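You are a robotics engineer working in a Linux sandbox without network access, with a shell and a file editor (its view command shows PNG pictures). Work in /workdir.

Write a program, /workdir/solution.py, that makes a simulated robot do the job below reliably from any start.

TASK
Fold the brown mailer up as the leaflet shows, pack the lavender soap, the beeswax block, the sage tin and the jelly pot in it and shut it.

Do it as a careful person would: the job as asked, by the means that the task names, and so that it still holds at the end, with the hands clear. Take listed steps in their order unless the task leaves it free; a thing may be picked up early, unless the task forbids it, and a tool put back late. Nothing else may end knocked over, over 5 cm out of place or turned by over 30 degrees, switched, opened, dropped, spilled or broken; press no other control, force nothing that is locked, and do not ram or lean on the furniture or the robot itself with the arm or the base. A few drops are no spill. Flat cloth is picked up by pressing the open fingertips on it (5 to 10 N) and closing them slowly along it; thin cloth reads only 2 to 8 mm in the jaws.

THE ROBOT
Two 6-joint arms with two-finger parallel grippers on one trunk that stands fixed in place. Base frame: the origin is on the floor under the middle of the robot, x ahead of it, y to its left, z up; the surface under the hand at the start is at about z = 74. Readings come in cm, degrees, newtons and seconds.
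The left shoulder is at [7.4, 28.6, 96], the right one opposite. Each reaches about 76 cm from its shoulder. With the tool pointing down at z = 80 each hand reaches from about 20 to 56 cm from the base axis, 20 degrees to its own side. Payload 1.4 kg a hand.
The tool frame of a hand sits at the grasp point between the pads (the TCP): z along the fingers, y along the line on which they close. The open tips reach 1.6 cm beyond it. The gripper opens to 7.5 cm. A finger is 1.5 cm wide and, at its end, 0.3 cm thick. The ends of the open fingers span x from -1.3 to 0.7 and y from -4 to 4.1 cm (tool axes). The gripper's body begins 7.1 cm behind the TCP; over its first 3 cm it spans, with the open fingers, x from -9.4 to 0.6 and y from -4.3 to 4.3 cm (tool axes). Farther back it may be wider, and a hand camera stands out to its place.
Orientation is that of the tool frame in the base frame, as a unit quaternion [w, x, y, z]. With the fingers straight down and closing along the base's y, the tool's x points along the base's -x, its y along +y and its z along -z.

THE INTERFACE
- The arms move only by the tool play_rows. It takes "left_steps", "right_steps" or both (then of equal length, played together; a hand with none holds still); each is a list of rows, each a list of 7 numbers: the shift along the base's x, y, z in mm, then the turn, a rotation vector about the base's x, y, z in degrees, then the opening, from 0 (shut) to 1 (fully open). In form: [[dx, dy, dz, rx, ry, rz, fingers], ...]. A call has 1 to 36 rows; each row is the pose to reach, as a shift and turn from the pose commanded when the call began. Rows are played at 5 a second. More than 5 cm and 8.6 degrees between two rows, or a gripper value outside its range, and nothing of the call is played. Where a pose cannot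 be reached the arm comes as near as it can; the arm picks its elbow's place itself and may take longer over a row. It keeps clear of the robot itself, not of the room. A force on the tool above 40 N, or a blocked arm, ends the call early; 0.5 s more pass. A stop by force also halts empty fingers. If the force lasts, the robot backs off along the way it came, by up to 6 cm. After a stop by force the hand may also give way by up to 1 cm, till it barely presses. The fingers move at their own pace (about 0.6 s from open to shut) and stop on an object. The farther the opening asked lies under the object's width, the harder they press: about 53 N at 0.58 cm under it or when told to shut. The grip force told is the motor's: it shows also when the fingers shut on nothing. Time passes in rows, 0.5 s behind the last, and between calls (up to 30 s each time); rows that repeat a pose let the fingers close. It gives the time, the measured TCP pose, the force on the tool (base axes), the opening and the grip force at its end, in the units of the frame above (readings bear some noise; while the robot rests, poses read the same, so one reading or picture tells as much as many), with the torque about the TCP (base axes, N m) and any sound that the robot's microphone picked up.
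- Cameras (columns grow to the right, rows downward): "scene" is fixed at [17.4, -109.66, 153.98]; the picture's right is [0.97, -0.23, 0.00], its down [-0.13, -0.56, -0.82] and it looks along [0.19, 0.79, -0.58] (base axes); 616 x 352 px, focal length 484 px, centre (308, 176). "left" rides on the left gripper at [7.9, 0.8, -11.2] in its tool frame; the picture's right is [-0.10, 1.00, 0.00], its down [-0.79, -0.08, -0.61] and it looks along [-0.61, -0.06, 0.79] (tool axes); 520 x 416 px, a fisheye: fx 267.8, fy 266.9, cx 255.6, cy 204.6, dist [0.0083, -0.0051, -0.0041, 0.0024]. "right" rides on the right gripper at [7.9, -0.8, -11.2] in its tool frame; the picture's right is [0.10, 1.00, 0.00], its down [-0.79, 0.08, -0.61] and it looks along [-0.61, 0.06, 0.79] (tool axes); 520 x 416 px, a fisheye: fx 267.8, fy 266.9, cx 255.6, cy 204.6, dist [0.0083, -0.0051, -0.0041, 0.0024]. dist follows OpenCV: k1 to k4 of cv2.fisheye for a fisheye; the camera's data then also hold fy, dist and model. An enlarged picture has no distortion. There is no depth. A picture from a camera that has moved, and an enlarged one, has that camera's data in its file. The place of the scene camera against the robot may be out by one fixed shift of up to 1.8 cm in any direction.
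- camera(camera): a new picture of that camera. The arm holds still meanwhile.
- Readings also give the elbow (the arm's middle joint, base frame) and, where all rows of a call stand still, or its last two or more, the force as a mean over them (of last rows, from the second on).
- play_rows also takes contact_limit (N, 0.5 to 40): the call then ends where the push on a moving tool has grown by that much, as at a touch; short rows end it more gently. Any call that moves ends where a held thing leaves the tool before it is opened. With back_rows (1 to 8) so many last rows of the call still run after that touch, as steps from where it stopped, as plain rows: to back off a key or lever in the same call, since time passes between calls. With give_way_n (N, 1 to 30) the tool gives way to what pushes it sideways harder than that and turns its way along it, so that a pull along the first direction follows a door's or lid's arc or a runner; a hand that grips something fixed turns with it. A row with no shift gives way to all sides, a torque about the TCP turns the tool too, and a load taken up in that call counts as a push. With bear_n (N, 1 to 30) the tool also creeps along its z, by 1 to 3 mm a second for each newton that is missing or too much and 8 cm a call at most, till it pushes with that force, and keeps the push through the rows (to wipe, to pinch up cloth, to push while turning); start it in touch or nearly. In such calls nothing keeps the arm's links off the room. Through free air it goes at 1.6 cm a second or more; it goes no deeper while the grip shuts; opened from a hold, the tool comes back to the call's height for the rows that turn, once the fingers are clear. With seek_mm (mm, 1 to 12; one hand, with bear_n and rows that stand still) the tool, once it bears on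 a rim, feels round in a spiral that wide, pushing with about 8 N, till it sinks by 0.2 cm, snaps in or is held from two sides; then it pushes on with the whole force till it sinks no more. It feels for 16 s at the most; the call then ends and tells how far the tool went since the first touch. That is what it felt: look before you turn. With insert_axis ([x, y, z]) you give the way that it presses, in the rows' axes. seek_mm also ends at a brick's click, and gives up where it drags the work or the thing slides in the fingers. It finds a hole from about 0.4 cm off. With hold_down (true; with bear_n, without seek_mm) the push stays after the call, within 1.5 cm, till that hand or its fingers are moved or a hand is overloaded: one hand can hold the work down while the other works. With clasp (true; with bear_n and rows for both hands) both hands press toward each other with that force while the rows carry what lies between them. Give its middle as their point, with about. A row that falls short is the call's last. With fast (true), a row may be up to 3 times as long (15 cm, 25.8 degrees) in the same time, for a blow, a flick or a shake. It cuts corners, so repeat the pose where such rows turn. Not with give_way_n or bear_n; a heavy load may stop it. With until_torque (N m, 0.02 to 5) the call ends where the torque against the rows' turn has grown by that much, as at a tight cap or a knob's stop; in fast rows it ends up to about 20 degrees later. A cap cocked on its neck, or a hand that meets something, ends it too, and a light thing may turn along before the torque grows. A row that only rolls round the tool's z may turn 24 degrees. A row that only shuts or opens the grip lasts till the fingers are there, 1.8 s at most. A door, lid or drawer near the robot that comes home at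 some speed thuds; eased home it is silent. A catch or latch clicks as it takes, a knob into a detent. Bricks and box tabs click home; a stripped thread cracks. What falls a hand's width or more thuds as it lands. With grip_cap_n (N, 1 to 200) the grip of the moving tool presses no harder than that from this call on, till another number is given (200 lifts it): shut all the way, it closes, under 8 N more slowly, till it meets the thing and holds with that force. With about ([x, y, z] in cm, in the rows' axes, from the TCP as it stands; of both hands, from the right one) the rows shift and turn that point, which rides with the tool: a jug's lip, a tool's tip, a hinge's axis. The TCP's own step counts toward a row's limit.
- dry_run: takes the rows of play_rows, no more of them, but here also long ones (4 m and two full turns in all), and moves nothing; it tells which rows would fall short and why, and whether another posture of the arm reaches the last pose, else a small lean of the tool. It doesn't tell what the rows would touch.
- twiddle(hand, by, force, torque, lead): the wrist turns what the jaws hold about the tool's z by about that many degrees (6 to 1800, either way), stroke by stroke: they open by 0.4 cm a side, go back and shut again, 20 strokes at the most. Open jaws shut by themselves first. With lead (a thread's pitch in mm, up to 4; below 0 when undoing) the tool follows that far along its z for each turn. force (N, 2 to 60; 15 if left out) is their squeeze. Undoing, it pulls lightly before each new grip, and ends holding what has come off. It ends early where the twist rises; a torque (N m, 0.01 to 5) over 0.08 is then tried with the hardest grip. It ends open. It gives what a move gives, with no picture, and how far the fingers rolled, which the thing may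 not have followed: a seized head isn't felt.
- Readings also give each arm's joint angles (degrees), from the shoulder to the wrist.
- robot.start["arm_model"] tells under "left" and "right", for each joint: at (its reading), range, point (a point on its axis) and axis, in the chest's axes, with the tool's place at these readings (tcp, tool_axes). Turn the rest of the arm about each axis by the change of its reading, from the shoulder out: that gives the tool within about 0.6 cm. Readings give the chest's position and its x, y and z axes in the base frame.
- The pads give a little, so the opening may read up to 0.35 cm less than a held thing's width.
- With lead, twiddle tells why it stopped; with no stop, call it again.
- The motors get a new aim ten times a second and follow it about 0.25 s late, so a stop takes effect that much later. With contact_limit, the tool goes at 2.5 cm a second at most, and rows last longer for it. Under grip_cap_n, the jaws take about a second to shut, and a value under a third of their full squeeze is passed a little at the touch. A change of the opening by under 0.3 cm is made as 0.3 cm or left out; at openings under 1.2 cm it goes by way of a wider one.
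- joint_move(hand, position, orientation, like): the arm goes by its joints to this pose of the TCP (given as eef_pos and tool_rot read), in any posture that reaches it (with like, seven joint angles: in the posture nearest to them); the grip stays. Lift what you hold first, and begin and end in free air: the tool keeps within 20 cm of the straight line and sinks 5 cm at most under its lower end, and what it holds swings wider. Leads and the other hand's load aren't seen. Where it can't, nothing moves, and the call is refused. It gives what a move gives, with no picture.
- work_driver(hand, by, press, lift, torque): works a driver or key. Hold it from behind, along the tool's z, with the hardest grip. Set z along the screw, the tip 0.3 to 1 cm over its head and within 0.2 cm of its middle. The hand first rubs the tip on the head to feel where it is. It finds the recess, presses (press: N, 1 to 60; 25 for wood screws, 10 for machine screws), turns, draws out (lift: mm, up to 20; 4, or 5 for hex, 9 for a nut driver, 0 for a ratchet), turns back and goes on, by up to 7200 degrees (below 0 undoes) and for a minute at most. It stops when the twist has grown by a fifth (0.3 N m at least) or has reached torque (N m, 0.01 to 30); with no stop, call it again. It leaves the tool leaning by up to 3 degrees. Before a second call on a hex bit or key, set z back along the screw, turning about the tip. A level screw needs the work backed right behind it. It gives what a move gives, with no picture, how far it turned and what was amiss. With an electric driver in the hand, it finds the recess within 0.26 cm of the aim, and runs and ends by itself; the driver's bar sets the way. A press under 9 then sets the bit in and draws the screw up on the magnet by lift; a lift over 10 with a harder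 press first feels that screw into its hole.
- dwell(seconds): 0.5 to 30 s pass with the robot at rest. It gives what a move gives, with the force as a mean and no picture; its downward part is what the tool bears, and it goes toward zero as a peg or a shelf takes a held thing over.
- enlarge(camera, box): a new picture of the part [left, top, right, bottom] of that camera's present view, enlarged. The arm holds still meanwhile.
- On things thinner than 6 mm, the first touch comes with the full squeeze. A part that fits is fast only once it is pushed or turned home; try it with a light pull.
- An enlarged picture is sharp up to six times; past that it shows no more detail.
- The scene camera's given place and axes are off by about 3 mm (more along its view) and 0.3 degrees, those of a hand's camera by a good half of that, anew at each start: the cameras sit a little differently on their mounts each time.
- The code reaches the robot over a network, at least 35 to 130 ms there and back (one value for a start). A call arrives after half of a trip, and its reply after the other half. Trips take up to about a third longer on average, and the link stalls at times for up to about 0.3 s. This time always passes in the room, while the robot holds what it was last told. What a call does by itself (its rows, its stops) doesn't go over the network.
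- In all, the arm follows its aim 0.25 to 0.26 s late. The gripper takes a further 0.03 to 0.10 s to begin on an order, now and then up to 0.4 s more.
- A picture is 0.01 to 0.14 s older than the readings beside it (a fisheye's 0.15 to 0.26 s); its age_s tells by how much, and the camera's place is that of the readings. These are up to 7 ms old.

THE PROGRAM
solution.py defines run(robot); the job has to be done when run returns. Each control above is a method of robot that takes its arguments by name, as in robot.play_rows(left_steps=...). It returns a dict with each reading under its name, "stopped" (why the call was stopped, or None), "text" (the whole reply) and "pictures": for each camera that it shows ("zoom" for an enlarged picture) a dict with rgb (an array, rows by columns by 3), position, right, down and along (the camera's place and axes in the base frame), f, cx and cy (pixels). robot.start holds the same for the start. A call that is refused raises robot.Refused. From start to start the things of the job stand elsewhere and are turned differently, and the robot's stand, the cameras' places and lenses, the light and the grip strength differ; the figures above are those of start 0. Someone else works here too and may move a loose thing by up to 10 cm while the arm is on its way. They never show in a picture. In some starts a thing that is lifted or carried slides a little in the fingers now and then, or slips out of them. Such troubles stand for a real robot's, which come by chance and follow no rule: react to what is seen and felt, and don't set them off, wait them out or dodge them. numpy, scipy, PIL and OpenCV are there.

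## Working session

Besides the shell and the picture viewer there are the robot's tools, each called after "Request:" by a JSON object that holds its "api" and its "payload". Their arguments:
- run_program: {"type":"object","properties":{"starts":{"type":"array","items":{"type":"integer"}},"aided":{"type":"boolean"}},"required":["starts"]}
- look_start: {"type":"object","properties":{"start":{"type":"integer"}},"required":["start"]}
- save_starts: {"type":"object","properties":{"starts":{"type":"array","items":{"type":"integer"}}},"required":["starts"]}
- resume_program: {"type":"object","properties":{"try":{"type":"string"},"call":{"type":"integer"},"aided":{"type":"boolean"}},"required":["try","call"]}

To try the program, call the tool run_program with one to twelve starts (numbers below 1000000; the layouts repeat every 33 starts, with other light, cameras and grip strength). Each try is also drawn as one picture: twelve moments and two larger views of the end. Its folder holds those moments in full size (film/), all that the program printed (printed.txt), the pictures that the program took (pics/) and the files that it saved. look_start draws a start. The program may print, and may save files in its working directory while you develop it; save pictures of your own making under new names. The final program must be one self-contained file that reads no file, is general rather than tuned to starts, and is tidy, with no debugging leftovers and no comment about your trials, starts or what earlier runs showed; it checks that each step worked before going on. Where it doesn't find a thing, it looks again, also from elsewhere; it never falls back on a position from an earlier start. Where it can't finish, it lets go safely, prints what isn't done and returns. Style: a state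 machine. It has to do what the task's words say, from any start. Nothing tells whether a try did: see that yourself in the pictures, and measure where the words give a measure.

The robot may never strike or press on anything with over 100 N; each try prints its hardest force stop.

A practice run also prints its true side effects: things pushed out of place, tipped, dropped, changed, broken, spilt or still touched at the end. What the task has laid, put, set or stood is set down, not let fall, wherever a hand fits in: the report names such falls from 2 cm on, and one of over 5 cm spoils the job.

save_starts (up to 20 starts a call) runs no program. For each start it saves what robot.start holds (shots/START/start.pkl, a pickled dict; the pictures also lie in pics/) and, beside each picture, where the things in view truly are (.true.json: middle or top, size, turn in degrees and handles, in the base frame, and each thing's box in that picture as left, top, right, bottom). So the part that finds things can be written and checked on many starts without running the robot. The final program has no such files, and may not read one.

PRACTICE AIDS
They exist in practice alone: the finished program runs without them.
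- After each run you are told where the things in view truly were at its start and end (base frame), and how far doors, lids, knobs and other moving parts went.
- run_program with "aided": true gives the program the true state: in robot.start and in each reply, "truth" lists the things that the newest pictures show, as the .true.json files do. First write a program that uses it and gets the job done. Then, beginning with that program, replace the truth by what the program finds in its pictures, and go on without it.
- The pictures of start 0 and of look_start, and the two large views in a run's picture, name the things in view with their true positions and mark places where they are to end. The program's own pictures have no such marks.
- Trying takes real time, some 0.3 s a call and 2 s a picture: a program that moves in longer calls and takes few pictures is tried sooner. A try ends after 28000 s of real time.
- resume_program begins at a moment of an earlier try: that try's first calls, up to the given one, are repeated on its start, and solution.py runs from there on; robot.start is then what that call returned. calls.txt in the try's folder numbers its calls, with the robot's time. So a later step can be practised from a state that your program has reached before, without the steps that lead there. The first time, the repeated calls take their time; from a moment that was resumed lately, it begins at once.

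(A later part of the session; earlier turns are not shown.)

```bash
cd /workdir/dev; cat src/l_job.py
```

```text
# ---------------------------------------------------------------- the job

HALF_UP = 55
TRIES = dict(survey=7, turn=4, clear=12, back_wall=16, front_wall=9, ears=12, side_walls=22, wings=10, pack=16, tuck=4, shut=9)


def wing_touch(side, holds):
    return Touch(side, 'wing' + SUFFIX[side], (19.8, 11.4 * SIGN[side]), holds, sidelong=True)


class Job(Packer):
    """The states of the job. Each does one step towards its goal, measures what came of it and names the next state."""

    def __init__(self, robot):
        super().__init__(robot)
        self.overview, self.roles, self.parked = [], {}, {}
        self.nudges = []

    def look_round(self, points):
        return [self.overlook(side, (x, y * SIGN[side], TABLE), 36) for x, y in points for side in SIDES]

    def find_goods(self):
        for points in (SURVEY, WIDER_SURVEY):
            if any(thing.pose is None for thing in self.things):
                self.let_go()
                self.locate_goods(self.look_round(points))
                for thing in self.things:
                    # The tray's shade hides colours: what slipped out above the tray and is not beside it lies inside.
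                    thing.pose = thing.fallen if thing.pose is None else thing.pose
                self.mind()
        missing = [thing.name for thing in self.things if thing.pose is None]
        if missing:
            raise Trouble('not found: ' + ', '.join(missing))

    def gauge(self, side, name):
        """Measures a fold that was just bent."""
        self.glance(side)
        angle = self.inspect(side, name)
        self.most[name] = ELASTIC + angle / KEPT if angle > 3 else 0.0

    def crease(self, name, touches, to, dwell, **options):
        """Folds a crease far over so that it stays, each time a little farther."""
        side = self.bend(name, touches, to + min(4 * self.attempts[name], 10), dwell, **options)
        self.attempts[name] += 1
        for ear in NAMES:
            if ear.startswith(name + 'ear'):
                self.belief.expect(ear, -6, 12)
        return side

    def wall_touches(self, wall, sides):
        """The ways to push a wall inwards while the mailer is held at its side. The lid bends if it is pushed hard far from its crease."""
        holds = [(side, self.side_spots(OTHER[side])) for side in sides]
        if wall == 'back':
            places = (('lid', 17), ('lid', 19.5)) if self.belief.angles[wall] < HALF_UP else (('lid', 14.7), ('back', 11.2))
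            return [Touch(side, panel, (u, 8.2 * SIGN[side]), spots, sidelong=True) for panel, u in places for side, spots in holds]
        return [Touch(side, 'front', (-10.35, (5.5 if spots is FLOOR_SPOTS else -3) * SIGN[side]), spots) for side, spots in holds]

    def keep_on_bench(self, shift=2.0, degrees=7, bench=BENCH):
        """Takes the mailer to the bench if it lies farther off than this."""
        with contextlib.suppress(NoRoom):
            for slack in (1, 1.3, 1.6):
                if np.greater(gap(self.belief.box, bench), (slack * shift, slack * degrees)).any():
                    self.haul(bench)

    def survey(self):
        shots = self.look_round(SURVEY)
        if not self.locate_mailer(shots[:2], 20, 180) and not self.locate_mailer(shots + self.look_round(WIDER_SURVEY), 20, 180):
            raise Trouble('not found: the mailer')
        if not self.overview:
            self.far_end = self.mailer()[:, 0].max()
        self.overview, self.things = shots, make_things()
        self.locate_goods(shots)
        self.mind()
        self.find_goods()
        return 'turn' if abs(yaw_of(self.belief.box)) > 40 else 'clear'

    def turn(self):
        """Turns a blank that lies crosswise till its lid points away from the robot."""
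        yaw = yaw_of(self.belief.box)
        self.swivel(np.sign(yaw) * max(abs(yaw) - 100, 22))
        return 'survey'

    def hindrances(self, role, side, things):
        """What it costs a hand to pry the back wall off the table or to push it on, and which of these goods are in its way."""
        def cost(goods):
            self.mind(only=goods)
            if role == 'pry':
                return max(self.plan_flick(side, ['backear' + SUFFIX[side]], *EAR_FLICK).cost, self.plan_pry(side).cost)
            return self.plan_push(wing_touch(side, []), 'back', stages(16, 110, 30), 4).cost + 0.15 * (side != self.roles['pry'])

        free = cost([])
        things = [thing for thing in things if cost([thing]) > free + 0.3]
        self.mind()
        return free + 0.2 * len(things), things

    def elbow_room(self, place):
        """How far a place is from the way of the mailer to the bench, and from the hands there."""
        stops = [blend(self.belief.box, FAR_BENCH, s) for s in np.linspace(0, 1, 7)] + [BENCH]
        swept = [apply(inverse(stop), place) for stop in stops]
        room = [beyond(point, -half, half) + 3.5 - i / 2 for i, point in enumerate(swept) for half in np.array([(12.5, 15.3), (6.3, 23.2)])]
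        return min(room + [beyond(point, *corners) for point in swept[-2:] for corners in (((-2, -25), (5, 25)), ((-16, -18), (13, 18)))])

    def parking_places(self, thing, count=5):
        """Places (mailer frame) on the bare table that are out of the way."""
        s, places = np.sign(thing.pose[1, 3] - self.belief.box[1, 3]), []
        others = [other.pose[:3, 3] for other in self.things if other is not thing and other.pose is not None] + [0 * Z]
        for place in np.array([(x, y * s, TABLE) for x in range(27, 61, 3) for y in range(30, 55, 3)]):
            ring = place + np.vstack([circle(5), circle(12)])
            bare = np.max([sample(view.bare, view.project(apply(inverse(camera), ring))[None])[0] for view, camera in map(self.sight, self.overview)], axis=0)
            near = min(beyond(apply(inverse(self.belief.box), place) * (1, SIGN[side], 1), (4, 10), (27, 29)) for side in self.roles.values())
            if bare.mean() > 0.9 and cdist([place], others).min() > 9.5 and self.elbow_room(place) > 6 and near > 4:
                places.append(place)
        if not places:
            raise NoRoom(f'there is no free place for the {thing.name}')
        places.sort(key=lambda place: np.hypot(place[0] - 42, place[1] - 33 * s) + 0.3 * np.linalg.norm(place - thing.pose[:3, 3]))
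        return [inverse(self.belief.box) @ flat_pose(x, y, np.degrees(np.arctan2(y - 30 * s, x - 6))) for x, y, _ in places[:count]]

    def in_the_way(self):
        """Shares the first steps out between the hands; gives the goods that have to be set aside."""
        loose = [thing for thing in self.things if thing.pose is not self.parked.get(thing.name)]
        blocking = [thing for thing in loose if self.elbow_room(thing.pose[:3, 3]) < 5]
        for role in ('pry', 'push'):
            plans = {side: self.hindrances(role, side, [thing for thing in loose if thing not in blocking])
                     for side in SIDES if self.roles.get(role, side) == side}
            self.roles[role] = min(plans, key=lambda side: plans[side][0])
            blocking += plans[self.roles[role]][1]
        return blocking

    def clear(self):
        """Sets aside the goods that lie where the mailer or the hands must go."""
        if not self.carried:
            self.find_goods()
            thing = max(self.in_the_way(), key=lambda thing: abs(thing.pose[1, 3]), default=None)
            if not thing:
                return 'back_wall'
            try:
                self.take_up(thing, self.parking_places(thing))
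            except NoRoom:
                self.parked[thing.name] = thing.pose
                self.mind()
                return 'clear'
        thing = self.carried
        self.set_down(self.parking_places(thing))
        self.parked[thing.name] = thing.pose
        return 'clear'

    def stands(self, wall):
        """Whether a wall stands upright enough; a little less will do after each attempt."""
        return self.belief.angles[wall] > 86 - 2.5 * self.attempts[wall]

    def back_wall(self):
        back = self.belief.angles['back']
        side = self.roles['pry' if back < 12 else 'push']
        ear = 'backear' + SUFFIX[side]
        if back < 12 and self.belief.angles[ear] < 6:
            self.flick(side, [ear], *EAR_FLICK)
            self.gauge(side, ear)
            return 'back_wall'
        if back < 12:
            self.pry(side)
        elif back < 30:
            self.bend('back', [wing_touch(side, FLOOR_SPOTS)], 85, 5, off=4, force=28)
            self.attempts['back'] = 0
        elif not self.stands('back'):
            push, to, dwell = (self.bend, 126, 5) if back < HALF_UP else (self.crease, 146, 60)
            try:
                side = push('back', self.wall_touches('back', (side, OTHER[side])), to, dwell, off=3, force=28)
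            except NoRoom:
                self.haul(blend(self.belief.box, BENCH, 0.45))
                return 'back_wall'
        else:
            return 'front_wall'
        self.belief.loosen([ear, 'wing' + SUFFIX[side]], 6)
        self.belief.loosen(['lid'], 3)
        self.gauge(side, 'back')
        return 'back_wall'

    def front_wall(self):
        if self.belief.angles['front'] < HALF_UP - 4 * self.attempts['scoop']:
            self.keep_on_bench(1.7, 7, FAR_BENCH)
            side = min(SIDES, key=lambda side: self.plan_drape(side)[0].cost + 0.3 * (side == self.roles['push']))
            self.scoop_front(side)
        elif not self.stands('front'):
            self.keep_on_bench()
            side = self.crease('front', self.wall_touches('front', self.free_first()), 149, 60, force=28)
        else:
            return 'ears'
        self.gauge(side, 'front')
        return 'front_wall'

    def ears(self):
        self.keep_on_bench()
        for side, (wall, u) in itertools.product(self.free_first(), (('front', -8.4), ('back', 8.6))):
            ear = wall + 'ear' + SUFFIX[side]
            if self.belief.doubts[ear] > 4:
                self.inspect(self.free_first()[0], ear)
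            if self.belief.angles[ear] < 76:
                flared = 5.7 * np.sin(np.radians(max(self.belief.doubts[ear] - self.belief.angles[ear], 0)))
                self.crease(ear, [Touch(side, ear, (u, 13.5 * SIGN[side]), FLOOR_SPOTS)], 148, 15, off=1.6 + flared, force=24)
                self.belief.loosen([wall], 6)
                self.gauge(side, ear)
                return 'ears'
        return 'side_walls'

    def steepest(self, wall):
        """The greatest angle of a wall at which a side flap gets past it, and past the wing of the lid."""
        return 90.5 - 0.45 * self.belief.angles['lid'] if wall == 'back' and not self.locked else 180

    def askew(self, wall):
        count = self.nudges.count(wall)
        return count < 3 and not min(85 - count, self.steepest(wall) - 5) < self.belief.angles[wall] < self.steepest(wall)

    def nudge(self, wall, sides):
        """Sets a wall upright. It stays where it is put, up to the angle that it was creased for."""
        self.nudges.append(wall)
        touches, limit = self.wall_touches(wall, sides), self.steepest(wall)
        if self.belief.angles[wall] > limit:
            touches = [Touch(side, 'lid', (15, 3 * SIGN[side]), self.side_spots(OTHER[side])) for side in sides]
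        slack = max(rest_of(self.most[wall]), self.belief.angles[wall]) < limit
        side = self.bend(wall, touches, 98 if slack else limit - 3, force=26)
        self.glance(side)
        self.inspect(side, wall)

    def side_walls(self):
        sides = [side for side in self.free_first() if side not in self.locked]
        if not sides:
            return 'wings'
        angles = self.belief.angles
        side = max(sides, key=lambda side: angles['outer' + SUFFIX[side]] > 22)
        outer = 'outer' + SUFFIX[side]
        askew = [wall for wall in WALLS if self.askew(wall)]
        if angles[outer] < 22:
            self.flick(side, flap_of(side), *FLAP_FLICK)
            self.gauge(side, outer)
        elif askew:
            self.nudge(askew[0], (side, OTHER[side]))
        else:
            self.nudges.clear()
            clicks = self.clicks
            self.roll(side)
            if self.clicks > clicks or not self.sprang_open(side):
                self.press_home(side)
            if self.clicks > clicks:
                self.locked.add(side)
                self.belief.fix(wall_of(side) + list(WALLS) * (len(self.locked) - 1), 90)
        return 'side_walls'

    def wings(self):
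        if max(self.belief.angles['wingL'], self.belief.angles['wingR']) < 40:
            self.keep_on_bench(1.2, 4)
        for side in self.free_first():
            wing = 'wing' + SUFFIX[side]
            if self.belief.angles[wing] < 40:
                self.turn_wing(side)
            elif self.belief.angles[wing] < 80:
                side = self.crease(wing, [Touch(hand, wing, (18.6, 12.8 * SIGN[side]), FLOOR_SPOTS) for hand in (side, OTHER[side])], 147, 15)
            else:
                continue
            self.belief.loosen(['lid'], 3)
            self.gauge(side, wing)
            return 'wings'
        return 'pack'

    def packed(self, thing):
        return thing.pose is not None and over_floor(apply(inverse(self.belief.box), thing.pose[:3, 3]))

    def towards_slot(self, step, thing):
        """A thing goes straight to its place in the tray, or by way of one where it can be grasped better."""
        try:
            step([slot_of(thing)])
        except NoRoom:
            step(self.parking_places(thing))

    def pack(self):
        if not self.carried:
            self.find_goods()
            loose = [thing for thing in self.things if not self.packed(thing)]
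            if not loose:
                return 'tuck'
            self.towards_slot(partial(self.take_up, loose[0]), loose[0])
        self.towards_slot(self.set_down, self.carried)
        return 'pack'

    def tuck(self):
        if self.belief.angles['tuck'] > 35:
            return 'shut'
        self.keep_on_bench(1.5, 6)
        self.gauge(self.turn_tuck(), 'tuck')
        return 'tuck'

    def shut(self):
        lid = self.belief.angles['lid']
        if lid > max(88.5 - 2 * self.attempts['lid'], 85):
            return 'done'
        if lid > 66:
            self.attempts['lid'] += 1
            side = self.press_lid()
        elif lid > 18:
            side = self.reopen()
        else:
            self.keep_on_bench(1.5, 6)
            side = self.shut_lid()
        if self.inspect(side, 'lid') < 66:
            self.inspect(side, 'tuck')
        return 'shut'

    def put_back(self):
        if self.carried:
            self.set_down(self.parking_places(self.carried))

    def loosen_hands(self):
        """Stops pushing, lets go of the mailer and draws both hands clear; what is carried stays in the fingers."""
        self.holder = None
        for side in sorted(SIDES, key=lambda side: -self.arms[side].push[2]):
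            if side != self.carrier:
                self.anchor(side)
                if side in self.busy and self.arms[side].width > 0.1:
                    self.grip(side, min(self.arms[side].width + 2.5, OPEN), grip_cap_n=200)
                T, tip = self.meant(side), self.tip(side)
                inside = beyond(tip, -FLOOR_HALF, FLOOR_HALF) < 1 and tip[2] < 8 and T[2, 2] < -0.6
                self.reach_for(side, shifted(T, (11 - tip[2]) * Z) if inside else shifted(drawn_back(T, 7), Z))
        self.busy &= {self.carrier}
        for side in SIDES:
            self.retire(side)

    def recover(self):
        if self.carried:
            self.check_grip()
        self.loosen_hands()
        if self.overview:
            self.belief.loosen(self.working, 35)
            self.doubt()
            shots = [self.overlook(side, self.belief.box[:3, 3], 36, 25) for side in SIDES if side != self.carrier]
            if not any(self.locate_mailer(shots, *reach) for reach in ((0, 0), (10, 30), (20, 180))):
                raise Trouble('not found: the mailer')

    def work(self):
        state, tries, upsets = 'survey', dict.fromkeys(TRIES, 0), 0
        while state != 'done' and tries[state] < TRIES[state] and upsets < 5:
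            try:
                if upsets:
                    self.recover()
                tries[state], upsets = tries[state] + 1, 0
                state = getattr(self, state)()
            except (Trouble, self.robot.Refused) as trouble:
                print(f'{state}: {trouble}')
                upsets += 1
        for step in (self.put_back, self.loosen_hands):
            with contextlib.suppress(Trouble, self.robot.Refused):
                step()
        if state != 'done':
            print('Not done:', ', '.join(list(TRIES)[list(TRIES).index(state):]))


def run(robot):
    Job(robot).work()
```

```bash
cd /workdir/dev; cat /tmp/b098.txt | awk '/start(58|85|94|91)/{p=1} /start(46|66|67|73|75|82|86|92)/{p=0} p' | cut -c1-260 | head -150
```

```text
== 098_start58
#0 survey | BOX 35.8 16.1 -115
#17 turn | BOX 35.4 12.3 -109 boxerr[-6.6 -4.4 87.]
#28 survey | 
#40 turn | BOX 32.7 9.8 -103 boxerr[-3.9 -3.6 81.]
#54 survey | 
#68 turn | BOX 31.9 9.1 -101 boxerr[-3.1 -4.2 79.] SOAP [25. -23.4 75.2]
#82 survey | 
#96 turn | BOX 31.1 8.2 -100 boxerr[-2.3 -3.7 78.]
#108 survey | 
END #128 cpu 19 real 283
== 098_start85
#0 survey | BOX 40.9 -0.1 12
#14 clear | POT [44.5 -35.7 75.9]
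#41 clear | BLOCK [46.9 35.5 75.]
#67 back_wall flick:r | beR 8
#89 back_wall pry:r | back 16 beR 14
#125 back_wall bend:back | back 42 wL 8
#149 back_wall bend:back | back 72 beR 6
#170 back_wall bend:back | back 87 beL -11 beR -9
#184 front_wall haul scoop_front:r | BOX 43.3 -0.5 6 front 72 back 76
#237 front_wall haul bend:front | BOX 41.1 -0.2 2 front 89 feL -14 feR -14(b-8)
#278 ears bend:feL | front 80 feL 92
#302 ears bend:beL | back 68 beL 92
#314 ears bend:feR | feR 99
#336 ears bend:beR | beR 90
#351 side_walls flick:r | oR 34
#367 side_walls bend:front | front 89
#386 side_walls bend:back | back 87
#407 side_walls roll:r=2 press_home:r | oR 90 tR 92 iR 87(b90) feR 90
#424 side_walls flick:l | oL 33
#447 side_walls roll:l=2 press_home:l | oL 90 tL 93 iL 87(b90)
#479 wings turn_wing:l | BOX 40.8 -0.7 -1 wL 69(b65)
#509 wings bend:wL | lid -7(b-2) wL 96
#537 wings turn_wing:r | lid -1 wR 68
#564 wings bend:wR | lid -7(b-3) wR 96
#590 pack | lid -1 POT in[2.6 -5.7 2.2]
#619 pack | TIN in[-2.3 -4.9 1.5]
#647 pack !! #658 Tro the lavender soap is not in the fingers @ check_grip<take_up<towards_slot | 
#658 recover | 
#669 pack !! #696 Tro the lavender soap is not in the fingers @ check_grip<take_up<towards_slot | 
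#696 recover | 
#707 pack !! #722 NoR no hand can carry the lavender soap @ take_up<towards_slot | SOAP [72.4 -14.3 75.2]
#722 recover | 
#733 pack !! #733 NoR no hand can carry the lavender soap @ take_up<towards_slot | 
#733 recover | 
#744 pack !! #744 NoR no hand can carry the lavender soap @ take_up<towards_slot | 
END #744 cpu 114 real 2238
== 098_start91
#0 survey | BOX 35.8 16.1 -115
#17 turn | BOX 35.9 12.9 -111 boxerr[-6.5 -4.9 89.]
#30 survey | 
#42 turn | BOX 35.8 10.0 -108 boxerr[-6.4 -3.6 86.]
#55 survey | 
#67 turn | BOX 32.8 7.7 -102 boxerr[-3.4 -2.7 80.] SOAP [24.8 -23.9 75.2] err[0.9 1.3 1.7]
#78 survey | 
#92 turn | BOX 31.6 6.9 -100 boxerr[-2.2 -3.1 78.]
#104 survey | 
END #124 cpu 18 real 276
== 098_start94
#0 survey | BOX 32.5 0.7 -16
#14 clear | BLOCK [43.5 35.7 75.]
#41 back_wall flick:l | beL 16
#67 back_wall pry:l | back 25
#103 back_wall bend:back | back 44
#124 back_wall bend:back | back 69 beL 8(b15)
#142 back_wall bend:back | BOX 32.6 0.2 -19 back 85 beL -2 beR -8
#156 front_wall haul scoop_front:l | BOX 44.0 0.7 -11 front 65 back 78
#206 front_wall haul bend:front | BOX 41.2 0.3 -2 front 89 feL -13 feR -13(b-9)
#243 ears bend:feL | front 78 feL 91
#269 ears bend:beL | back 69 beL 90
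#283 ears bend:feR | feR 96
#306 ears bend:beR | beR 89
#320 side_walls flick:r | oR 32
#337 side_walls bend:front | front 89
#358 side_walls bend:back | back 86
#381 side_walls roll:r=2 press_home:r | oR 90 tR 90 iR 90 feR 90
#401 side_walls flick:l | oL 33 tL 4
#427 side_walls roll:l=2 press_home:l | oL 90 tL 80(b90) iL 99(b90)
#458 wings haul turn_wing:l | back 90 tL 80(b90) iL 99(b90) wL 69(b65)
#503 wings bend:wL | lid -6(b-3) tL 80(b90) iL 99(b90) wL 97
#530 wings turn_wing:r | BOX 40.8 0.4 1 lid -1 tL 80(b90) iL 99(b90) wR 69(b65)
#558 wings bend:wR | lid -7(b-2) tL 80(b90) iL 99(b90) wR 93
#580 pack | lid -1 tL 80(b90) iL 99(b90) POT in[3.5 -4.5 2.2]
#614 pack | tL 80(b90) iL 99(b90) TIN in[-2.3 -4.6 1.5]
#636 pack | tL 80(b90) iL 99(b90) SOAP in[-0.5 5. 1.5]
#664 pack | tL 80(b90) iL 99(b90) BLOCK in[-0.5 0.5 1.3]
#695 tuck turn_tuck | tuck 48 tL 80(b90) iL 99(b90) tR 94(b90)
#722 shut shut_lid !! #778 Tro the mailer is not where it was @ inspect | BOX 38.0 -1.4 -32 t9 boxerr[2.9 1.4 31.3] lid 28(b90) tuck 172(b90) tL 80(b90) iL 99(b90) POT in[3.6 -4.6 3.] t9 err[5.8 2.6 0.] TIN in[-2.6 -4.6 2.3] t9 err[5.3 -1.4 0.] SOAP in[-0.7 6.
#778 recover !! #789 Tro not found: the mailer @  | BOX 37.7 -16.2 18 t29 boxerr[3.2 16.2 -18.7] lid 22(b90) tuck 172(b90) tL 80(b90) iL 99(b90) POT in[0.9 0.3 7.2] t29 err[5.9 11. 0.] TIN in[-3.6 -0.3 6.7] t29 err[4.3 12.3 0.] SOAP in[-1.9 6.5 2.8] t29 err[6.
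#789 recover !! #800 Tro not found: the mailer @  | boxerr[3.1 16.1 -19.7] lid 22(b90) tuck 172(b90) tL 80(b90) iL 99(b90)
END #800 cpu 161 real 2716
```

```bash
cd /workdir/dev; cat src/j_fold.py
```

```text
# ---------------------------------------------------------------- the folds of the mailer

BENCH, FAR_BENCH = flat_pose(40.7, 0, 0), flat_pose(43.5, 0, 0)
EAR_FLICK, FLAP_FLICK = ((8.9, 15.2), 32, 40), ((-0.5, 22.87), 8, 76)
BITE = np.array([28.5, 0, 0])
STRADDLES = [(v, tilt, back) for v in (0, 1.5) for tilt in (0, -10) for back in (1, -1)]


def flap_of(side):
    return wall_of(side)[:3]


def rocked(degrees):
    """The motion of the mailer as it rocks back on the crease of its back wall."""
    return about((FLOOR_HALF[0], 0, 0), Y, degrees)


def scooping(side, tip, lean=43, width=OPEN, push=(0, 0, 0)):
    """The lower of a hand's open fingers before the front wall, with its tip at (x, z)."""
    s = SIGN[side]
    return Way(pad((tip[0], 6.5 * s, tip[1]), leaning(-15 * s, lean), heading(75 * s), X, width), width, push)


class Folder(Hands):
    """The ways in which the hands get at each fold."""

    # card that lies flat on the table

    def swivel(self, yaw):
        """The open fingertips press on the blank and turn it on the table, no farther back than it lay."""
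        box, places = self.belief.box, []
        for s in np.linspace(0, 1, 7):
            place = flat_pose(box[0, 3], (1 - s / 2) * box[1, 3], yaw_of(box) + s * (yaw - yaw_of(box)))
            places.append(shifted(place, min(self.far_end - self.mailer(place=place)[:, 0].max(), 0) * X))
        poses = np.array([hand(CARD * Z, -Z, heading(back)) for back in range(0, 360, 15)])
        stations = [Station(shifted(poses, 3 * Z), OPEN)] + [Station(poses, OPEN, -14 * Z, place=place) for place in places]
        course = min((self.plan_rigid(side, stations) for side in SIDES), key=lambda course: course.cost)
        side, (above, down) = course.side, course.ways[:2]
        self.retire(OTHER[side])
        self.approach(course)
        self.touch_down(side, down.T)
        self.move({side: [down.carried(place) for place in places]}, speed=0.8, hold=3)
        self.belief.box = places[-1]
        self.belief.forget_place(2.0, 8.0)
        self.go({side: [down.T, above]})

    def plan_flick(self, side, names, edge, first, to):
        """An open finger lifts the last of these panels twice: a little by friction on its cut edge, then from under that edge."""
        crease, inwards = names[0], -SIGN[side] * Y
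        stances = [(ahead, back) for ahead in (0, 8, 16, 24) for back in (-1, 1)]

        def station(lean, angle, load, thrust, shift=0):
            folds = {**dict.fromkeys(names, 9 * load), crease: angle}
            angles = {**self.belief.angles, **folds}
            tip, normal = spot_on(angles, names[-1], (edge[0], SIGN[side] * edge[1]))
            along = panel_poses(angles)[names[-1]][:3, :3] @ inwards
            lift = (load * MOMENT[crease[:-1]] - thrust * lever(angles, crease, tip, along)) / lever(angles, crease, tip, normal)
            tip = tip + 0.05 * normal + np.interp(angle, (20, 60), (0, 1.2)) * along + shift
            poses = [pad(tip, slanting(ahead, lean * inwards[1]), back * X, inwards, 3.0) for ahead, back in stances]
            return Station(poses, 3.0, thrust * along + lift * normal, folds, names, np.array([(ahead / 20) ** 2 for ahead, _ in stances]))

        off, ajar, rest = 1.2 * Z - 0.9 * inwards, rest_of(first) + 2, 0.85 * rest_of(to)
        rubbing = [(0, 0, 0, off), (0, 0, 5), (first / 2, first / (first + 6), 5), (first, 1, 4.5), (ajar, 0.1, 3), (ajar, 0, 0, -inwards)]
        lifting = ([(0, 0, 0, off), (0, 0, 3.5), (4, 0.6, 3.5)] + [(a, 1, 3) for a in stages(12, to, 15)]
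                   + [((to + rest) / 2, 0.5, 2), (rest, 0, 0), (rest, 0, 0, -2.5 * inwards)])
        return self.plan_rigid(side, [station(6.5, *mark) for mark in rubbing] + [station(25, *mark) for mark in lifting])

    def seat(self, side, way):
        """Sets a fingertip on the table beside a cut edge and slides it against that."""
        inwards = -SIGN[side] * Y
        beside = shifted(way.T, -0.9 * inwards)
        self.go({side: [shifted(beside, -0.5 * Z), Way(beside, None, -6 * Z)]}, speed=0.5)
        self.felt(side, TABLE)
        self.go({side: [Way(way.T, None, way.push + 3 * inwards - 6 * Z), Way(way.T, None, way.push - 5 * Z)]}, speed=0.5, leading=0)

    def flick(self, side, names, edge, first, to):
        course = self.prepare([(partial(self.plan_flick, side, names, edge, first, to), FLOOR_SPOTS)], 28)
        self.seat(side, course.ways[1])
        self.shove(side, course.ways[2:4], speed=0.8)
        self.robot.dwell(seconds=8)
        self.shove(side, course.ways[4:7], speed=0.6)
        self.seat(side, course.ways[7])
        self.shove(side, course.ways[8:], speed=0.9)
        self.belief.expect(names[0], self.creased(names[0], to), 9)
        self.belief.loosen(names[1:], 2.5)
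        self.belief.nudged(0.3, 1)

    def plan_pry(self, side):
        """The lower of the open fingers slides in under the raised back ear and on under the back wall, and lifts that by its edge."""
        s = SIGN[side]
        stances = [(lean, yaw, roll) for lean in (64, 60) for yaw in (8, 15, 22, 29, 36) for roll in (0.75, 0.5, 0.25, 0)]
        dislike = np.array([(64 - lean) / 20 + ((yaw - 15) / 20) ** 2 + (0.75 - roll) ** 2 for lean, yaw, roll in stances])
        spare = ('back', 'lid', 'backear' + SUFFIX[side], 'wing' + SUFFIX[side])

        def station(v, z, angle=0, force=0):
            tip, wall, poses = np.array([11.1, v * s, z]), panel_poses({'back': angle})['back'], []
            for lean, yaw, roll in stances:
                along = leaning(-90 * s, lean) + np.tan(np.radians(yaw)) * X
                edge = tip + along * (9.5 - v) * s / along[1]
                T = about(edge, -Y, roll * angle) @ pad(tip, along, -X, Z, 5.0)
                poses.append(shifted(T, apply(wall, edge * (1, 1, 0)) - edge + z * Z) if angle else T)
            return Station(poses, 5.0, force * (wall[:3, 2] - 0.25 * s * Y), {'back': angle}, spare, dislike)

        sliding = (18, 3), (16.5, 0.7), (15.3, 0.2), (14, 0.2), (11, 0.4), (9.8, 0.7), (6.6, 0.7)
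        lifting = (7, 1.0, 25, 6), (7, 1.5 + min(self.attempts['back'] / 2, 1), 40, 7)
        leaving = (7.5, 0.3, 22), (12, 2), (17.5, 2)
        return self.plan_rigid(side, [station(*mark) for mark in sliding + lifting + leaving])

    def pry(self, side):
        far_ear = [(u, -v * SIGN[side], CARD) for u in (8.5, 10) for v in (11, 12.5)]
        course = self.prepare([(partial(self.plan_pry, side), far_ear)])
        self.go({side: course.ways[1]}, speed=1.2)
        self.settle([side])
        self.watch(side)
        self.busy.add(side)
        self.go({side: course.ways[2:7]}, speed=0.6)
        self.go({side: self.here(side)}, leading=0)
        self.belief.loosen(['backear' + SUFFIX[side]], 8)
        self.belief.nudged(0.5, 2)
        self.hold(self.plan_hold(course, FLOOR_SPOTS, 28), 28, lying=False)
        self.belief.expect('back', self.creased('back', 42), 8)
        extra = 1.0
        for way in course.ways[7:9]:
            for _ in range(3):
                self.shove(side, [Way(way.T, None, extra * way.push)], speed=0.7)
                lag = apply(way.T, TIP * Z)[2] - self.tip(side)[2]
                extra = np.clip(extra + 0.35 * lag, 0.3, 1.6)
                if lag < 0.35:
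                    break
        self.robot.dwell(seconds=5)
        self.shove(side, course.ways[9:])
        self.busy.discard(side)
        self.attempts['back'] += 1
        self.belief.nudged(0.7, 3)

    def plan_haul(self, side, places):
        s, steps = SIGN[side], [{}] * len(places)
        if side in self.locked:
            return self.plan_twist(side, 'outer' + SUFFIX[side], [(u, 15.2 * s) for u in (-3.6, -2, 0)], s * np.arange(270, 320, 7), steps, places)
        return self.plan_twist(side, 'wing' + SUFFIX[side], [(19.8, 12.4 * s), (17.8, 12.2 * s)], s * np.arange(200, 290, 7), steps, places)

    def haul(self, goal):
        """Pinches a wing of the raised lid, or a finished side wall, and takes the mailer to a place on the table."""
        self.let_go()
        places = [blend(self.belief.box, goal, s) for s in (0.33, 0.67, 1)]
        course = min((self.plan_haul(side, places) for side in SIDES), key=lambda course: course.cost)
        side = course.side
        self.retire(OTHER[side])
        self.approach(course)
        self.seize(course)
        T = self.here(side)
        self.move({side: [shifted(place @ T, 0.5 * Z) for place in [self.belief.box] + places] + [goal @ T]}, speed=1.2)
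        self.settle([side], 0.3)
        self.belief.box = goal
        self.belief.forget_place(1.0, 3.0)
        self.belief.loosen(['back', course.panel], 2.5)
        self.release(side)
        self.watch(side)
        self.inspect(side, 'back')

    def plan_drape(self, side):
        sag = max(self.belief.angles['back'] - 70, 0)
        low = rocked(np.clip(sag - 7, 0, 12))
        edge = apply(low @ rocked(-sag), spot_on(self.belief.angles, 'front', (-12.38, 0))[0])
        high = shifted(low, (5.5 - edge[2]) * Z)
        return self.plan_haul(OTHER[side], [self.belief.box @ high, self.belief.box @ low]), high, low

    def drape_front(self, side):
        """The other hand lifts the mailer by a wing, and lowers its front wall on the finger that this one slips under it."""
        other, (course, high, low) = OTHER[side], self.plan_drape(side)
        self.approach(course)
        self.seize(course)
        T = self.here(other)
        self.go({other: high @ T}, speed=1.0)
        self.go({side: scooping(side, (-9.2, 1.5))}, speed=0.8)
        self.settle([side], 0.2, 2)
        self.go({other: low @ T}, speed=0.8)
        self.release(other, 10)
        self.belief.loosen(['back', course.panel], 7)

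    def scoop_front(self, side):
        """A finger gets under the front wall and, as the other hand presses the floor down, raises it."""
        s, other, depth = SIGN[side], OTHER[side], 1.9 + 0.4 * min(self.attempts['scoop'], 2)
        self.attempts['scoop'] += 1

        def raising(angle):
            point, towards = spot_on({'front': angle}, 'front', (depth - 12.38, 0))
            if angle < 47:
                point = spot_on({'front': angle}, 'front', (-12.38, 0))[0] + np.interp(angle, (20, 47), (3, depth)) * leaning(0, 43)
                towards = unit(towards + 0.4 * X)
            return scooping(side, point[::2], np.interp(angle, (60, 140), (43, 48)), np.interp(angle, (25, 50), (6, depth + 1)),
                            self.spring('front', angle) / 4.7 * towards)

        self.let_go()
        self.arrive(side, scooping(side, (-15.5, 3.5), 40))
        self.go({side: scooping(side, (-15, 1.5), 40)}, speed=1.0)
        self.busy.add(side)
        if self.belief.angles['front'] < 24:
            self.drape_front(side)
        T = hand((0.8, -3.8 * s, CARD + 0.25), slanting(3, 21 * s), heading(-110 * s))
        self.cloud = np.vstack([self.cloud] + [self.mailer(spare=['floor'], place=self.belief.box @ rocked(tilt)) for tilt in (8, 16, 24)])
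        self.bring(other, Way(shifted(T, (-4, -4 * s, 8)), 0))
        self.mind()
        self.go({other: shifted(T, (-0.5, 0, 3.5))}, speed=1.5)
        self.settle([other], 0.3)
        self.go({other: T}, speed=0.7)
        self.go({other: Way(T, None, -12 * Z)}, speed=0.7)
        self.bear_down(other, 28)
        self.belief.box = self.belief.box @ flat_pose(0.9, 0, -4.5 * s, 0)
        self.belief.nudged(1.0, 4)
        self.belief.expect('front', 16 + 0.7 * self.belief.angles['front'], 8)
        self.belief.expect('back', 75, 7)
        self.glance(side)
        self.shove(side, [raising(a) for a in (30, 40, 50, 60, 75, 90, 105, 115, 125)], speed=0.8)
        self.robot.dwell(seconds=5)
        self.shove(side, [raising(a) for a in (105, 85, 70, 55)])
        self.reach_for(side, shifted(self.meant(side), (-2.5, 0, 3)))
        self.busy.discard(side)
        self.belief.expect('front', self.creased('front', 115), 12)
        self.belief.nudged(1.3, 6)
        self.let_go()

    # the side walls

    def rolling(self, side, raised, rolled, force, reach=4.3, slack=0.0):
        """The inner finger on a side flap that is raised and rolled by these angles."""
        s, (outer, top, inner) = SIGN[side], flap_of(side)
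        folds = {outer: raised, top: min(0.75 * rolled, 90), inner: rolled - min(0.75 * rolled, 90)}
        lean = np.interp(raised + rolled, (40, 106, 178), (35, 28, 0)) if rolled < 85 else 1.3 * (90 - raised)
        width = (np.interp(rolled, (55, 72, 88, 105, 120, 180), (0, 3, 6.8, 6.2, 5.1, 0.9)) + slack) * (max(raised, rolled) > 85)
        T = panel_poses(folds)[inner]
        push = force * (T[:3, 2] - s * T[:3, 1] * np.interp(raised + rolled, (150, 200), (0.4, 0)))
        poses = np.array([pad(apply(T, (u, s * (16.81 + reach), -0.15)) - s * slack / 2 * Y, slanting(ahead, -lean * s), -X, s * Y, min(width, OPEN))
                          for u in (-1.5, -0.5, 0.5) for ahead in (16, 22, 28, 34, 40)])
        if rolled >= 85 and raised < 90:
            poses, push = drawn_back(poses, np.interp(raised, (70, 90), (1.6, 0.4))), force * panel_poses(folds)[outer][:3, 2]
        return Station(poses, min(width, OPEN), push, folds, wall_of(side))

    def plan_roll(self, side):
        """The inner finger leads the flap over the ears; the outer one then comes down outside, and the two squeeze."""
        raised, top, inner = (self.belief.angles[name] for name in flap_of(side))
        rolled = np.clip(top + inner, 4, 165)
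        if rolled < 85:
            stations = [self.rolling(side, raised - 14, rolled, 0, reach=8), self.rolling(side, raised - 8, rolled, 0)]
        else:
            stations = [self.rolling(side, raised, rolled, 0, slack=1.5) for _ in range(2)]
            stations[0].poses = drawn_back(stations[0].poses, 7.0)
        stations += [self.rolling(side, (raised + 85) / 2, rolled + 4, 1.5), self.rolling(side, 88, rolled + 14, 3)]
        stations += [self.rolling(side, 90, a, np.interp(a, (35, 80, 105, 150, 180), (4, 5, 4, 4, 0)))
                     for a in (35, 55, 72, 88, 105, 120, 135, 150, 165, 180) if a > rolled + 14]
        return self.plan_rigid(side, stations)

    def squeeze(self, side, T):
        """Closes a rolled wall; if its tabs stick on the floor, the fingers take hold anew, lower down, and lift as they close."""
        self.grip(side, 0)
        for lift in (4, 8, 12, 16):
            if self.arms[side].width > 1.2:
                self.go({side: Way(shifted(T, -0.7 * Z), 2.8)}, speed=0.8, hold=3)
                self.go({side: Way(shifted(T, -0.7 * Z), 1.5, lift * Z)}, speed=0.8)
                self.go({side: Way(shifted(T, -0.7 * Z), 0, lift * Z)}, hold=6)

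    def roll(self, side):
        """Rolls a side wall over the ears, squeezes it and drags its tabs down till they click."""
        course = self.prepare([(partial(self.plan_roll, side), spots) for spots in (self.side_spots(OTHER[side], 4.7), FLOOR_SPOTS)], 22)
        clicks = self.clicks
        self.shove(side, course.ways[1:], speed=0.8)
        self.busy.add(side)
        for _ in range(3):
            self.squeeze(side, course.ways[-1].T)
            for push in (0, 12, 18, 24, 29):
                if self.clicks == clicks and (not push or self.reply[side + '_grip_force'] < 20):
                    self.go({side: Way(self.meant(side), 0, -push * Z)}, speed=0.8, hold=5, grip_cap_n=9)
            self.go({side: self.meant(side)})
            if self.clicks > clicks:
                break
            self.go({side: [Way(self.meant(side), 2.0), course.ways[-1].T]}, speed=0.8, hold=4, grip_cap_n=200)
        self.grip(side, 3.0)
        self.go({side: shifted(self.meant(side), 7.5 * Z)}, speed=1.5, grip_cap_n=200)
        self.busy.discard(side)

    def sprang_open(self, side):
        """Looks whether a side wall has come unrolled."""
        outer, top, inner = flap_of(side)
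        for name, angle, spread in ((outer, 48, 6), (top, 30, 2), (inner, 35, 25)):
            self.belief.expect(name, angle, spread)
        return self.inspect(side, outer) < 75

    def press(self, side, spot, force, dwell=0):
        poses = touching(np.array(spot), -Z, UPRIGHT)
        course = self.plan_rigid(side, [Station(shifted(poses, 3 * Z), dislike=3 * (1 + poses[:, 2, 2])), Station(poses, push=-force * Z, spare=['lid'] * (dwell > 0))],
                                 others=self.balls(OTHER[side]))
        above, down = course.ways
        self.approach(course)
        self.go({side: [down.T, down]}, speed=0.7, hold=2)
        if dwell:
            self.robot.dwell(seconds=dwell)
        self.go({side: [down.T, above]})

    def press_home(self, side):
        """Presses on the top of a rolled wall."""
        for name in flap_of(side):
            self.belief.expect(name, 90, 2.5)
        self.press(side, (0.7, 9.35 * SIGN[side], RIM + 0.1), 19)

    # the lid

    def turn_wing(self, side, to=120):
        """Pinches a wing of the lid and turns it in."""
        s, wing = SIGN[side], 'wing' + SUFFIX[side]
        first = self.belief.angles[wing]
        steps = [{wing: a} for a in stages(first, to, 30)[1:]] + [{wing: 0.6 * to}]
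        course = self.prepare([(partial(self.plan_twist, side, wing, [(20.3, 12.4 * s)], s * np.arange(220, 280, 10), steps),
                                self.side_spots(OTHER[side]))])
        self.seize(course)
        self.twist(course, [{wing: a} for a in stages(first, to, 12)])
        self.robot.dwell(seconds=5)
        self.twist(course, [{wing: a} for a in stages(to, 0.6 * to, 12)])
        self.release(side)
        self.belief.expect(wing, self.creased(wing, to), 9)
        self.belief.nudged(0.3, 1)

    def plan_tuck(self, side, to):
        lid = 80 - self.belief.angles['back']
        steps = [{'lid': lid, 'tuck': a} for a in (to / 3, to * 2 / 3, to)] + [{'tuck': 0.55 * to}]
        course = self.plan_twist(side, 'tuck', [(27.6, 5.0 * SIGN[side])], SIGN[side] * np.arange(180, 260, 10), steps)
        course.lid, course.to = lid, to
        return course

    def turn_tuck(self):
        """Pinches the tuck flap and turns it towards the tray; gives the hand that did."""
        course = self.prepare([(partial(self.plan_tuck, side, to), self.side_spots(OTHER[side])) for to in (90, 80) for side in self.free_first()])
        first, lid, to = self.belief.angles, course.lid, course.to
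        self.seize(course)
        self.twist(course, [{'lid': first['lid'] + min(2 * s, 1) * (lid - first['lid']), 'tuck': first['tuck'] + s * (to - first['tuck'])}
                            for s in np.linspace(0, 1, 8)])
        self.robot.dwell(seconds=15)
        self.twist(course, [{'lid': lid, 'tuck': 0.8 * to}, {'tuck': 0.55 * to}])
        self.release(course.side)
        self.belief.expect('tuck', self.creased('tuck', to, True), 6)
        self.belief.loosen(['lid'], 3)
        return course.side

    def plan_reopen(self, side):
        def station(lid, force=0.0, off=0.0):
            angles = {**self.belief.angles, 'lid': lid}
            edge = spot_on(angles, 'tuck', (29.85, 2 * SIGN[side]))[0]
            poses = touching(edge - off * X, X, UPRIGHT) @ pose(p=1.5 * Z)
            return Station(poses, 0, force * X, {'lid': lid}, ['tuck'], 4 * (UPRIGHT[:, 0, 2] - 0.55) ** 2 + UPRIGHT[:, 0, 0] ** 2)

        lid = self.belief.angles['lid']
        return self.plan_rigid(side, [station(lid, off=2.5)] + [station(a, 2.5) for a in stages(lid, -28, 15)] + [station(5, off=2.5)])

    def reopen(self):
        """Pushes a lid that hangs over the tray back by the edge of its tuck flap; gives the hand that did."""
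        course = self.prepare([(partial(self.plan_reopen, side), self.side_spots(OTHER[side])) for side in self.free_first()])
        self.shove(course.side, course.ways[1:-1])
        self.robot.dwell(seconds=10)
        self.shove(course.side, course.ways[-1:])
        self.belief.expect('lid', 0, 9)
        return course.side

    def straddling(self, side, lid, tuck, gape=0.0, bite=BITE, narrowest=0.0):
        """Open fingers across the ridge between lid and tuck flap: one at a point of the flap, the other gape cm above the lid."""
        folds = {'lid': lid, 'tuck': tuck}
        angles = {**self.belief.angles, **folds}
        low, (high, downwards) = apply(panel_poses(angles)['tuck'], bite), spot_on(angles, 'lid', (20.5, 0))
        levers = np.array([[lever(angles, crease, low, axis) for axis in (X, Z)] for crease in folds])
        push = np.linalg.solve(levers, [self.spring(crease, angle) for crease, angle in folds.items()]) @ (X, Z)
        if gape < 0.5:
            push = 2.6 * downwards + np.interp(lid, (35, 65), (4.5, 3)) * np.cross(downwards, Y)
        lean = max(lid + tuck / 2 - 92, np.interp(tuck, (50, 116), (20, 1)))
        width = np.clip(((low - high) @ downwards + gape) / (turn(Y, -lean)[:, 0] @ -downwards), narrowest, OPEN)
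        poses = [pad(low + v * SIGN[side] * Y, turn(Y, -lean) @ turn(X, tilt * SIGN[side]) @ -Z, back * Y, X, width) for v, tilt, back in STRADDLES]
        return Station(poses, width, push, folds, ('lid', 'tuck'))

    def lid_pressing(self, side, lid, lean, width, force):
        folds = {'lid': lid, 'tuck': 180 - lid}
        high = spot_on({**self.belief.angles, **folds}, 'lid', (20.7, 0))[0]
        poses = [pad(high + v * SIGN[side] * Y, turn(Y, -lean) @ turn(X, tilt * SIGN[side]) @ -Z, back * Y, -X, width) for v, tilt, back in STRADDLES]
        return Station(poses, width, -force * Z, folds, ('lid', 'tuck'))

    def plan_shut(self, side):
        lid, tuck = self.belief.angles['lid'], self.belief.angles['tuck']
        marks = [(lid + s ** 0.7 * (25 - lid), tuck + s * (112 - tuck), 1.5 - 0.9 * s ** 4) for s in np.linspace(0.2, 1, 5)]
        marks += [(a, 117, 0) for a in (29, 38, 46, 53, 59, 65, 71)]
        before = [self.straddling(side, lid, tuck, 1.5) for _ in range(2)]
        for station, off in zip(before, (4.0, 0.8)):
            station.poses, station.push = shifted(station.poses, off * Z), 0 * Z
        pressing = [self.lid_pressing(side, *mark) for mark in ((77, 14, 5.7, 5), (84, 0, 6.3, 6), (92, 0, 6.3, 9), (72, 0, 6.3, 0))]
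        course = self.plan_rigid(side, before + [self.straddling(side, *mark) for mark in marks] + pressing)
        course.marks = marks
        return course

    def post_watcher(self, course):
        """The idle hand goes to where it sees the tuck flap from the front and the side."""
        side = OTHER[course.side]
        sight = unit([0.55, -0.65 * SIGN[side], -0.5])
        station = Station(viewing(np.array([-3, 2 * SIGN[side], 11]), 29), dislike=8 * (1 - ATTITUDES @ SIGHT @ sight))
        self.approach(self.plan_rigid(side, [station], others=self.swept(course), cloud=self.wake(course)))

    def steer(self, course, lid, tuck, gape):
        """Moves the straddling hand, with the card where it lies on the fingers, towards these folds; the other hand sees what came of it."""
        side, poses = course.side, panel_poses(self.belief.angles)
        low, high = sorted(apply(self.here(side), [(0, s * self.arms[side].width / 2, TIP) for s in (-1, 1)]), key=lambda tip: tip[0])
        bite = np.clip(apply(inverse(poses['tuck']), low), (26.9, 0, -0.6), (28.9, 0, 0.6)) if course.touching else BITE
        if not gape:
            course.lead = poses['lid'][:3, 2] * (poses['lid'][:3, 2] @ course.lead)
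            lid = min(lid, np.degrees(np.arccos((bite[0] - 24) / 12)))
            if course.touching == 2:
                gape = np.clip(-apply(inverse(poses['lid']), high)[2] - 0.1, -0.7, 0.4)
            course.touching = 2
        else:
            course.touching = 1
        # The wings may stop a flap that is folded under; closing the fingers further would then squeeze the ridge out of them.
        narrowest = self.arms[side].grip * (self.belief.angles['tuck'] > 110)
        way = self.straddling(side, lid, tuck, gape, bite, narrowest).way(course.picks[0])
        self.shove(side, [Way(shifted(way.T, course.lead), way.grip, way.push)], speed=0.8)
        course.lead = np.clip(course.lead + 0.7 * (apply(way.T, TIP * Z) - self.tip(side)) * (1, 0, 1), -1.8, 1.8)
        self.belief.expect('lid', lid, 7)
        self.belief.expect('tuck', tuck, 9)
        self.belief.nudged(0.5, 1.5)
        self.digest(self.shoot(OTHER[side]))
        self.digest(self.shoot(side))

    def shut_lid(self):
        """One open hand folds the tuck flap under, leads it in behind the front wall and presses the lid home."""
        self.let_go()
        course = min((self.plan_shut(side) for side in SIDES), key=lambda course: course.cost)
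        side = course.side
        self.post_watcher(course)
        self.belief.loosen(['lid', 'tuck'], 2)
        self.approach(course)
        planned, course = course, self.plan_shut(side)
        course.picks, course.lead, course.touching = planned.picks, 0 * Z, 0
        self.go({side: course.stations[1].way(course.picks[0])}, speed=1.2)
        self.settle([side], 0.25, 2)
        self.busy.add(side)
        for lid, tuck, gape in course.marks:
            for _ in range(3):
                self.steer(course, lid, tuck, gape)
                if tuck < 110 or lid > 62 or self.belief.angles['tuck'] > 109:
                    break
            else:
                self.belief.expect('lid', 0.6 * self.belief.angles['lid'], 8)
                self.belief.expect('tuck', rest_of(tuck), 8)
                raise Trouble('the tuck flap does not fold under')
        *pressing, above = [station.way(course.picks[0]) for station in course.stations[-4:]]
        self.shove(side, pressing, speed=0.6)
        self.robot.dwell(seconds=30)
        self.shove(side, [Way(pressing[-1].T), above], speed=0.6)
        self.busy.discard(side)
        self.belief.expect('tuck', 90, 2)
        self.belief.expect('lid', 90, 5)
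        self.belief.nudged(1.0, 3)
        return side

    def press_lid(self):
        self.retire('right')
        self.press('left', (-2.5, 0, RIM), 12, 30)
        self.belief.expect('lid', 90, 5)
        return 'left'
```

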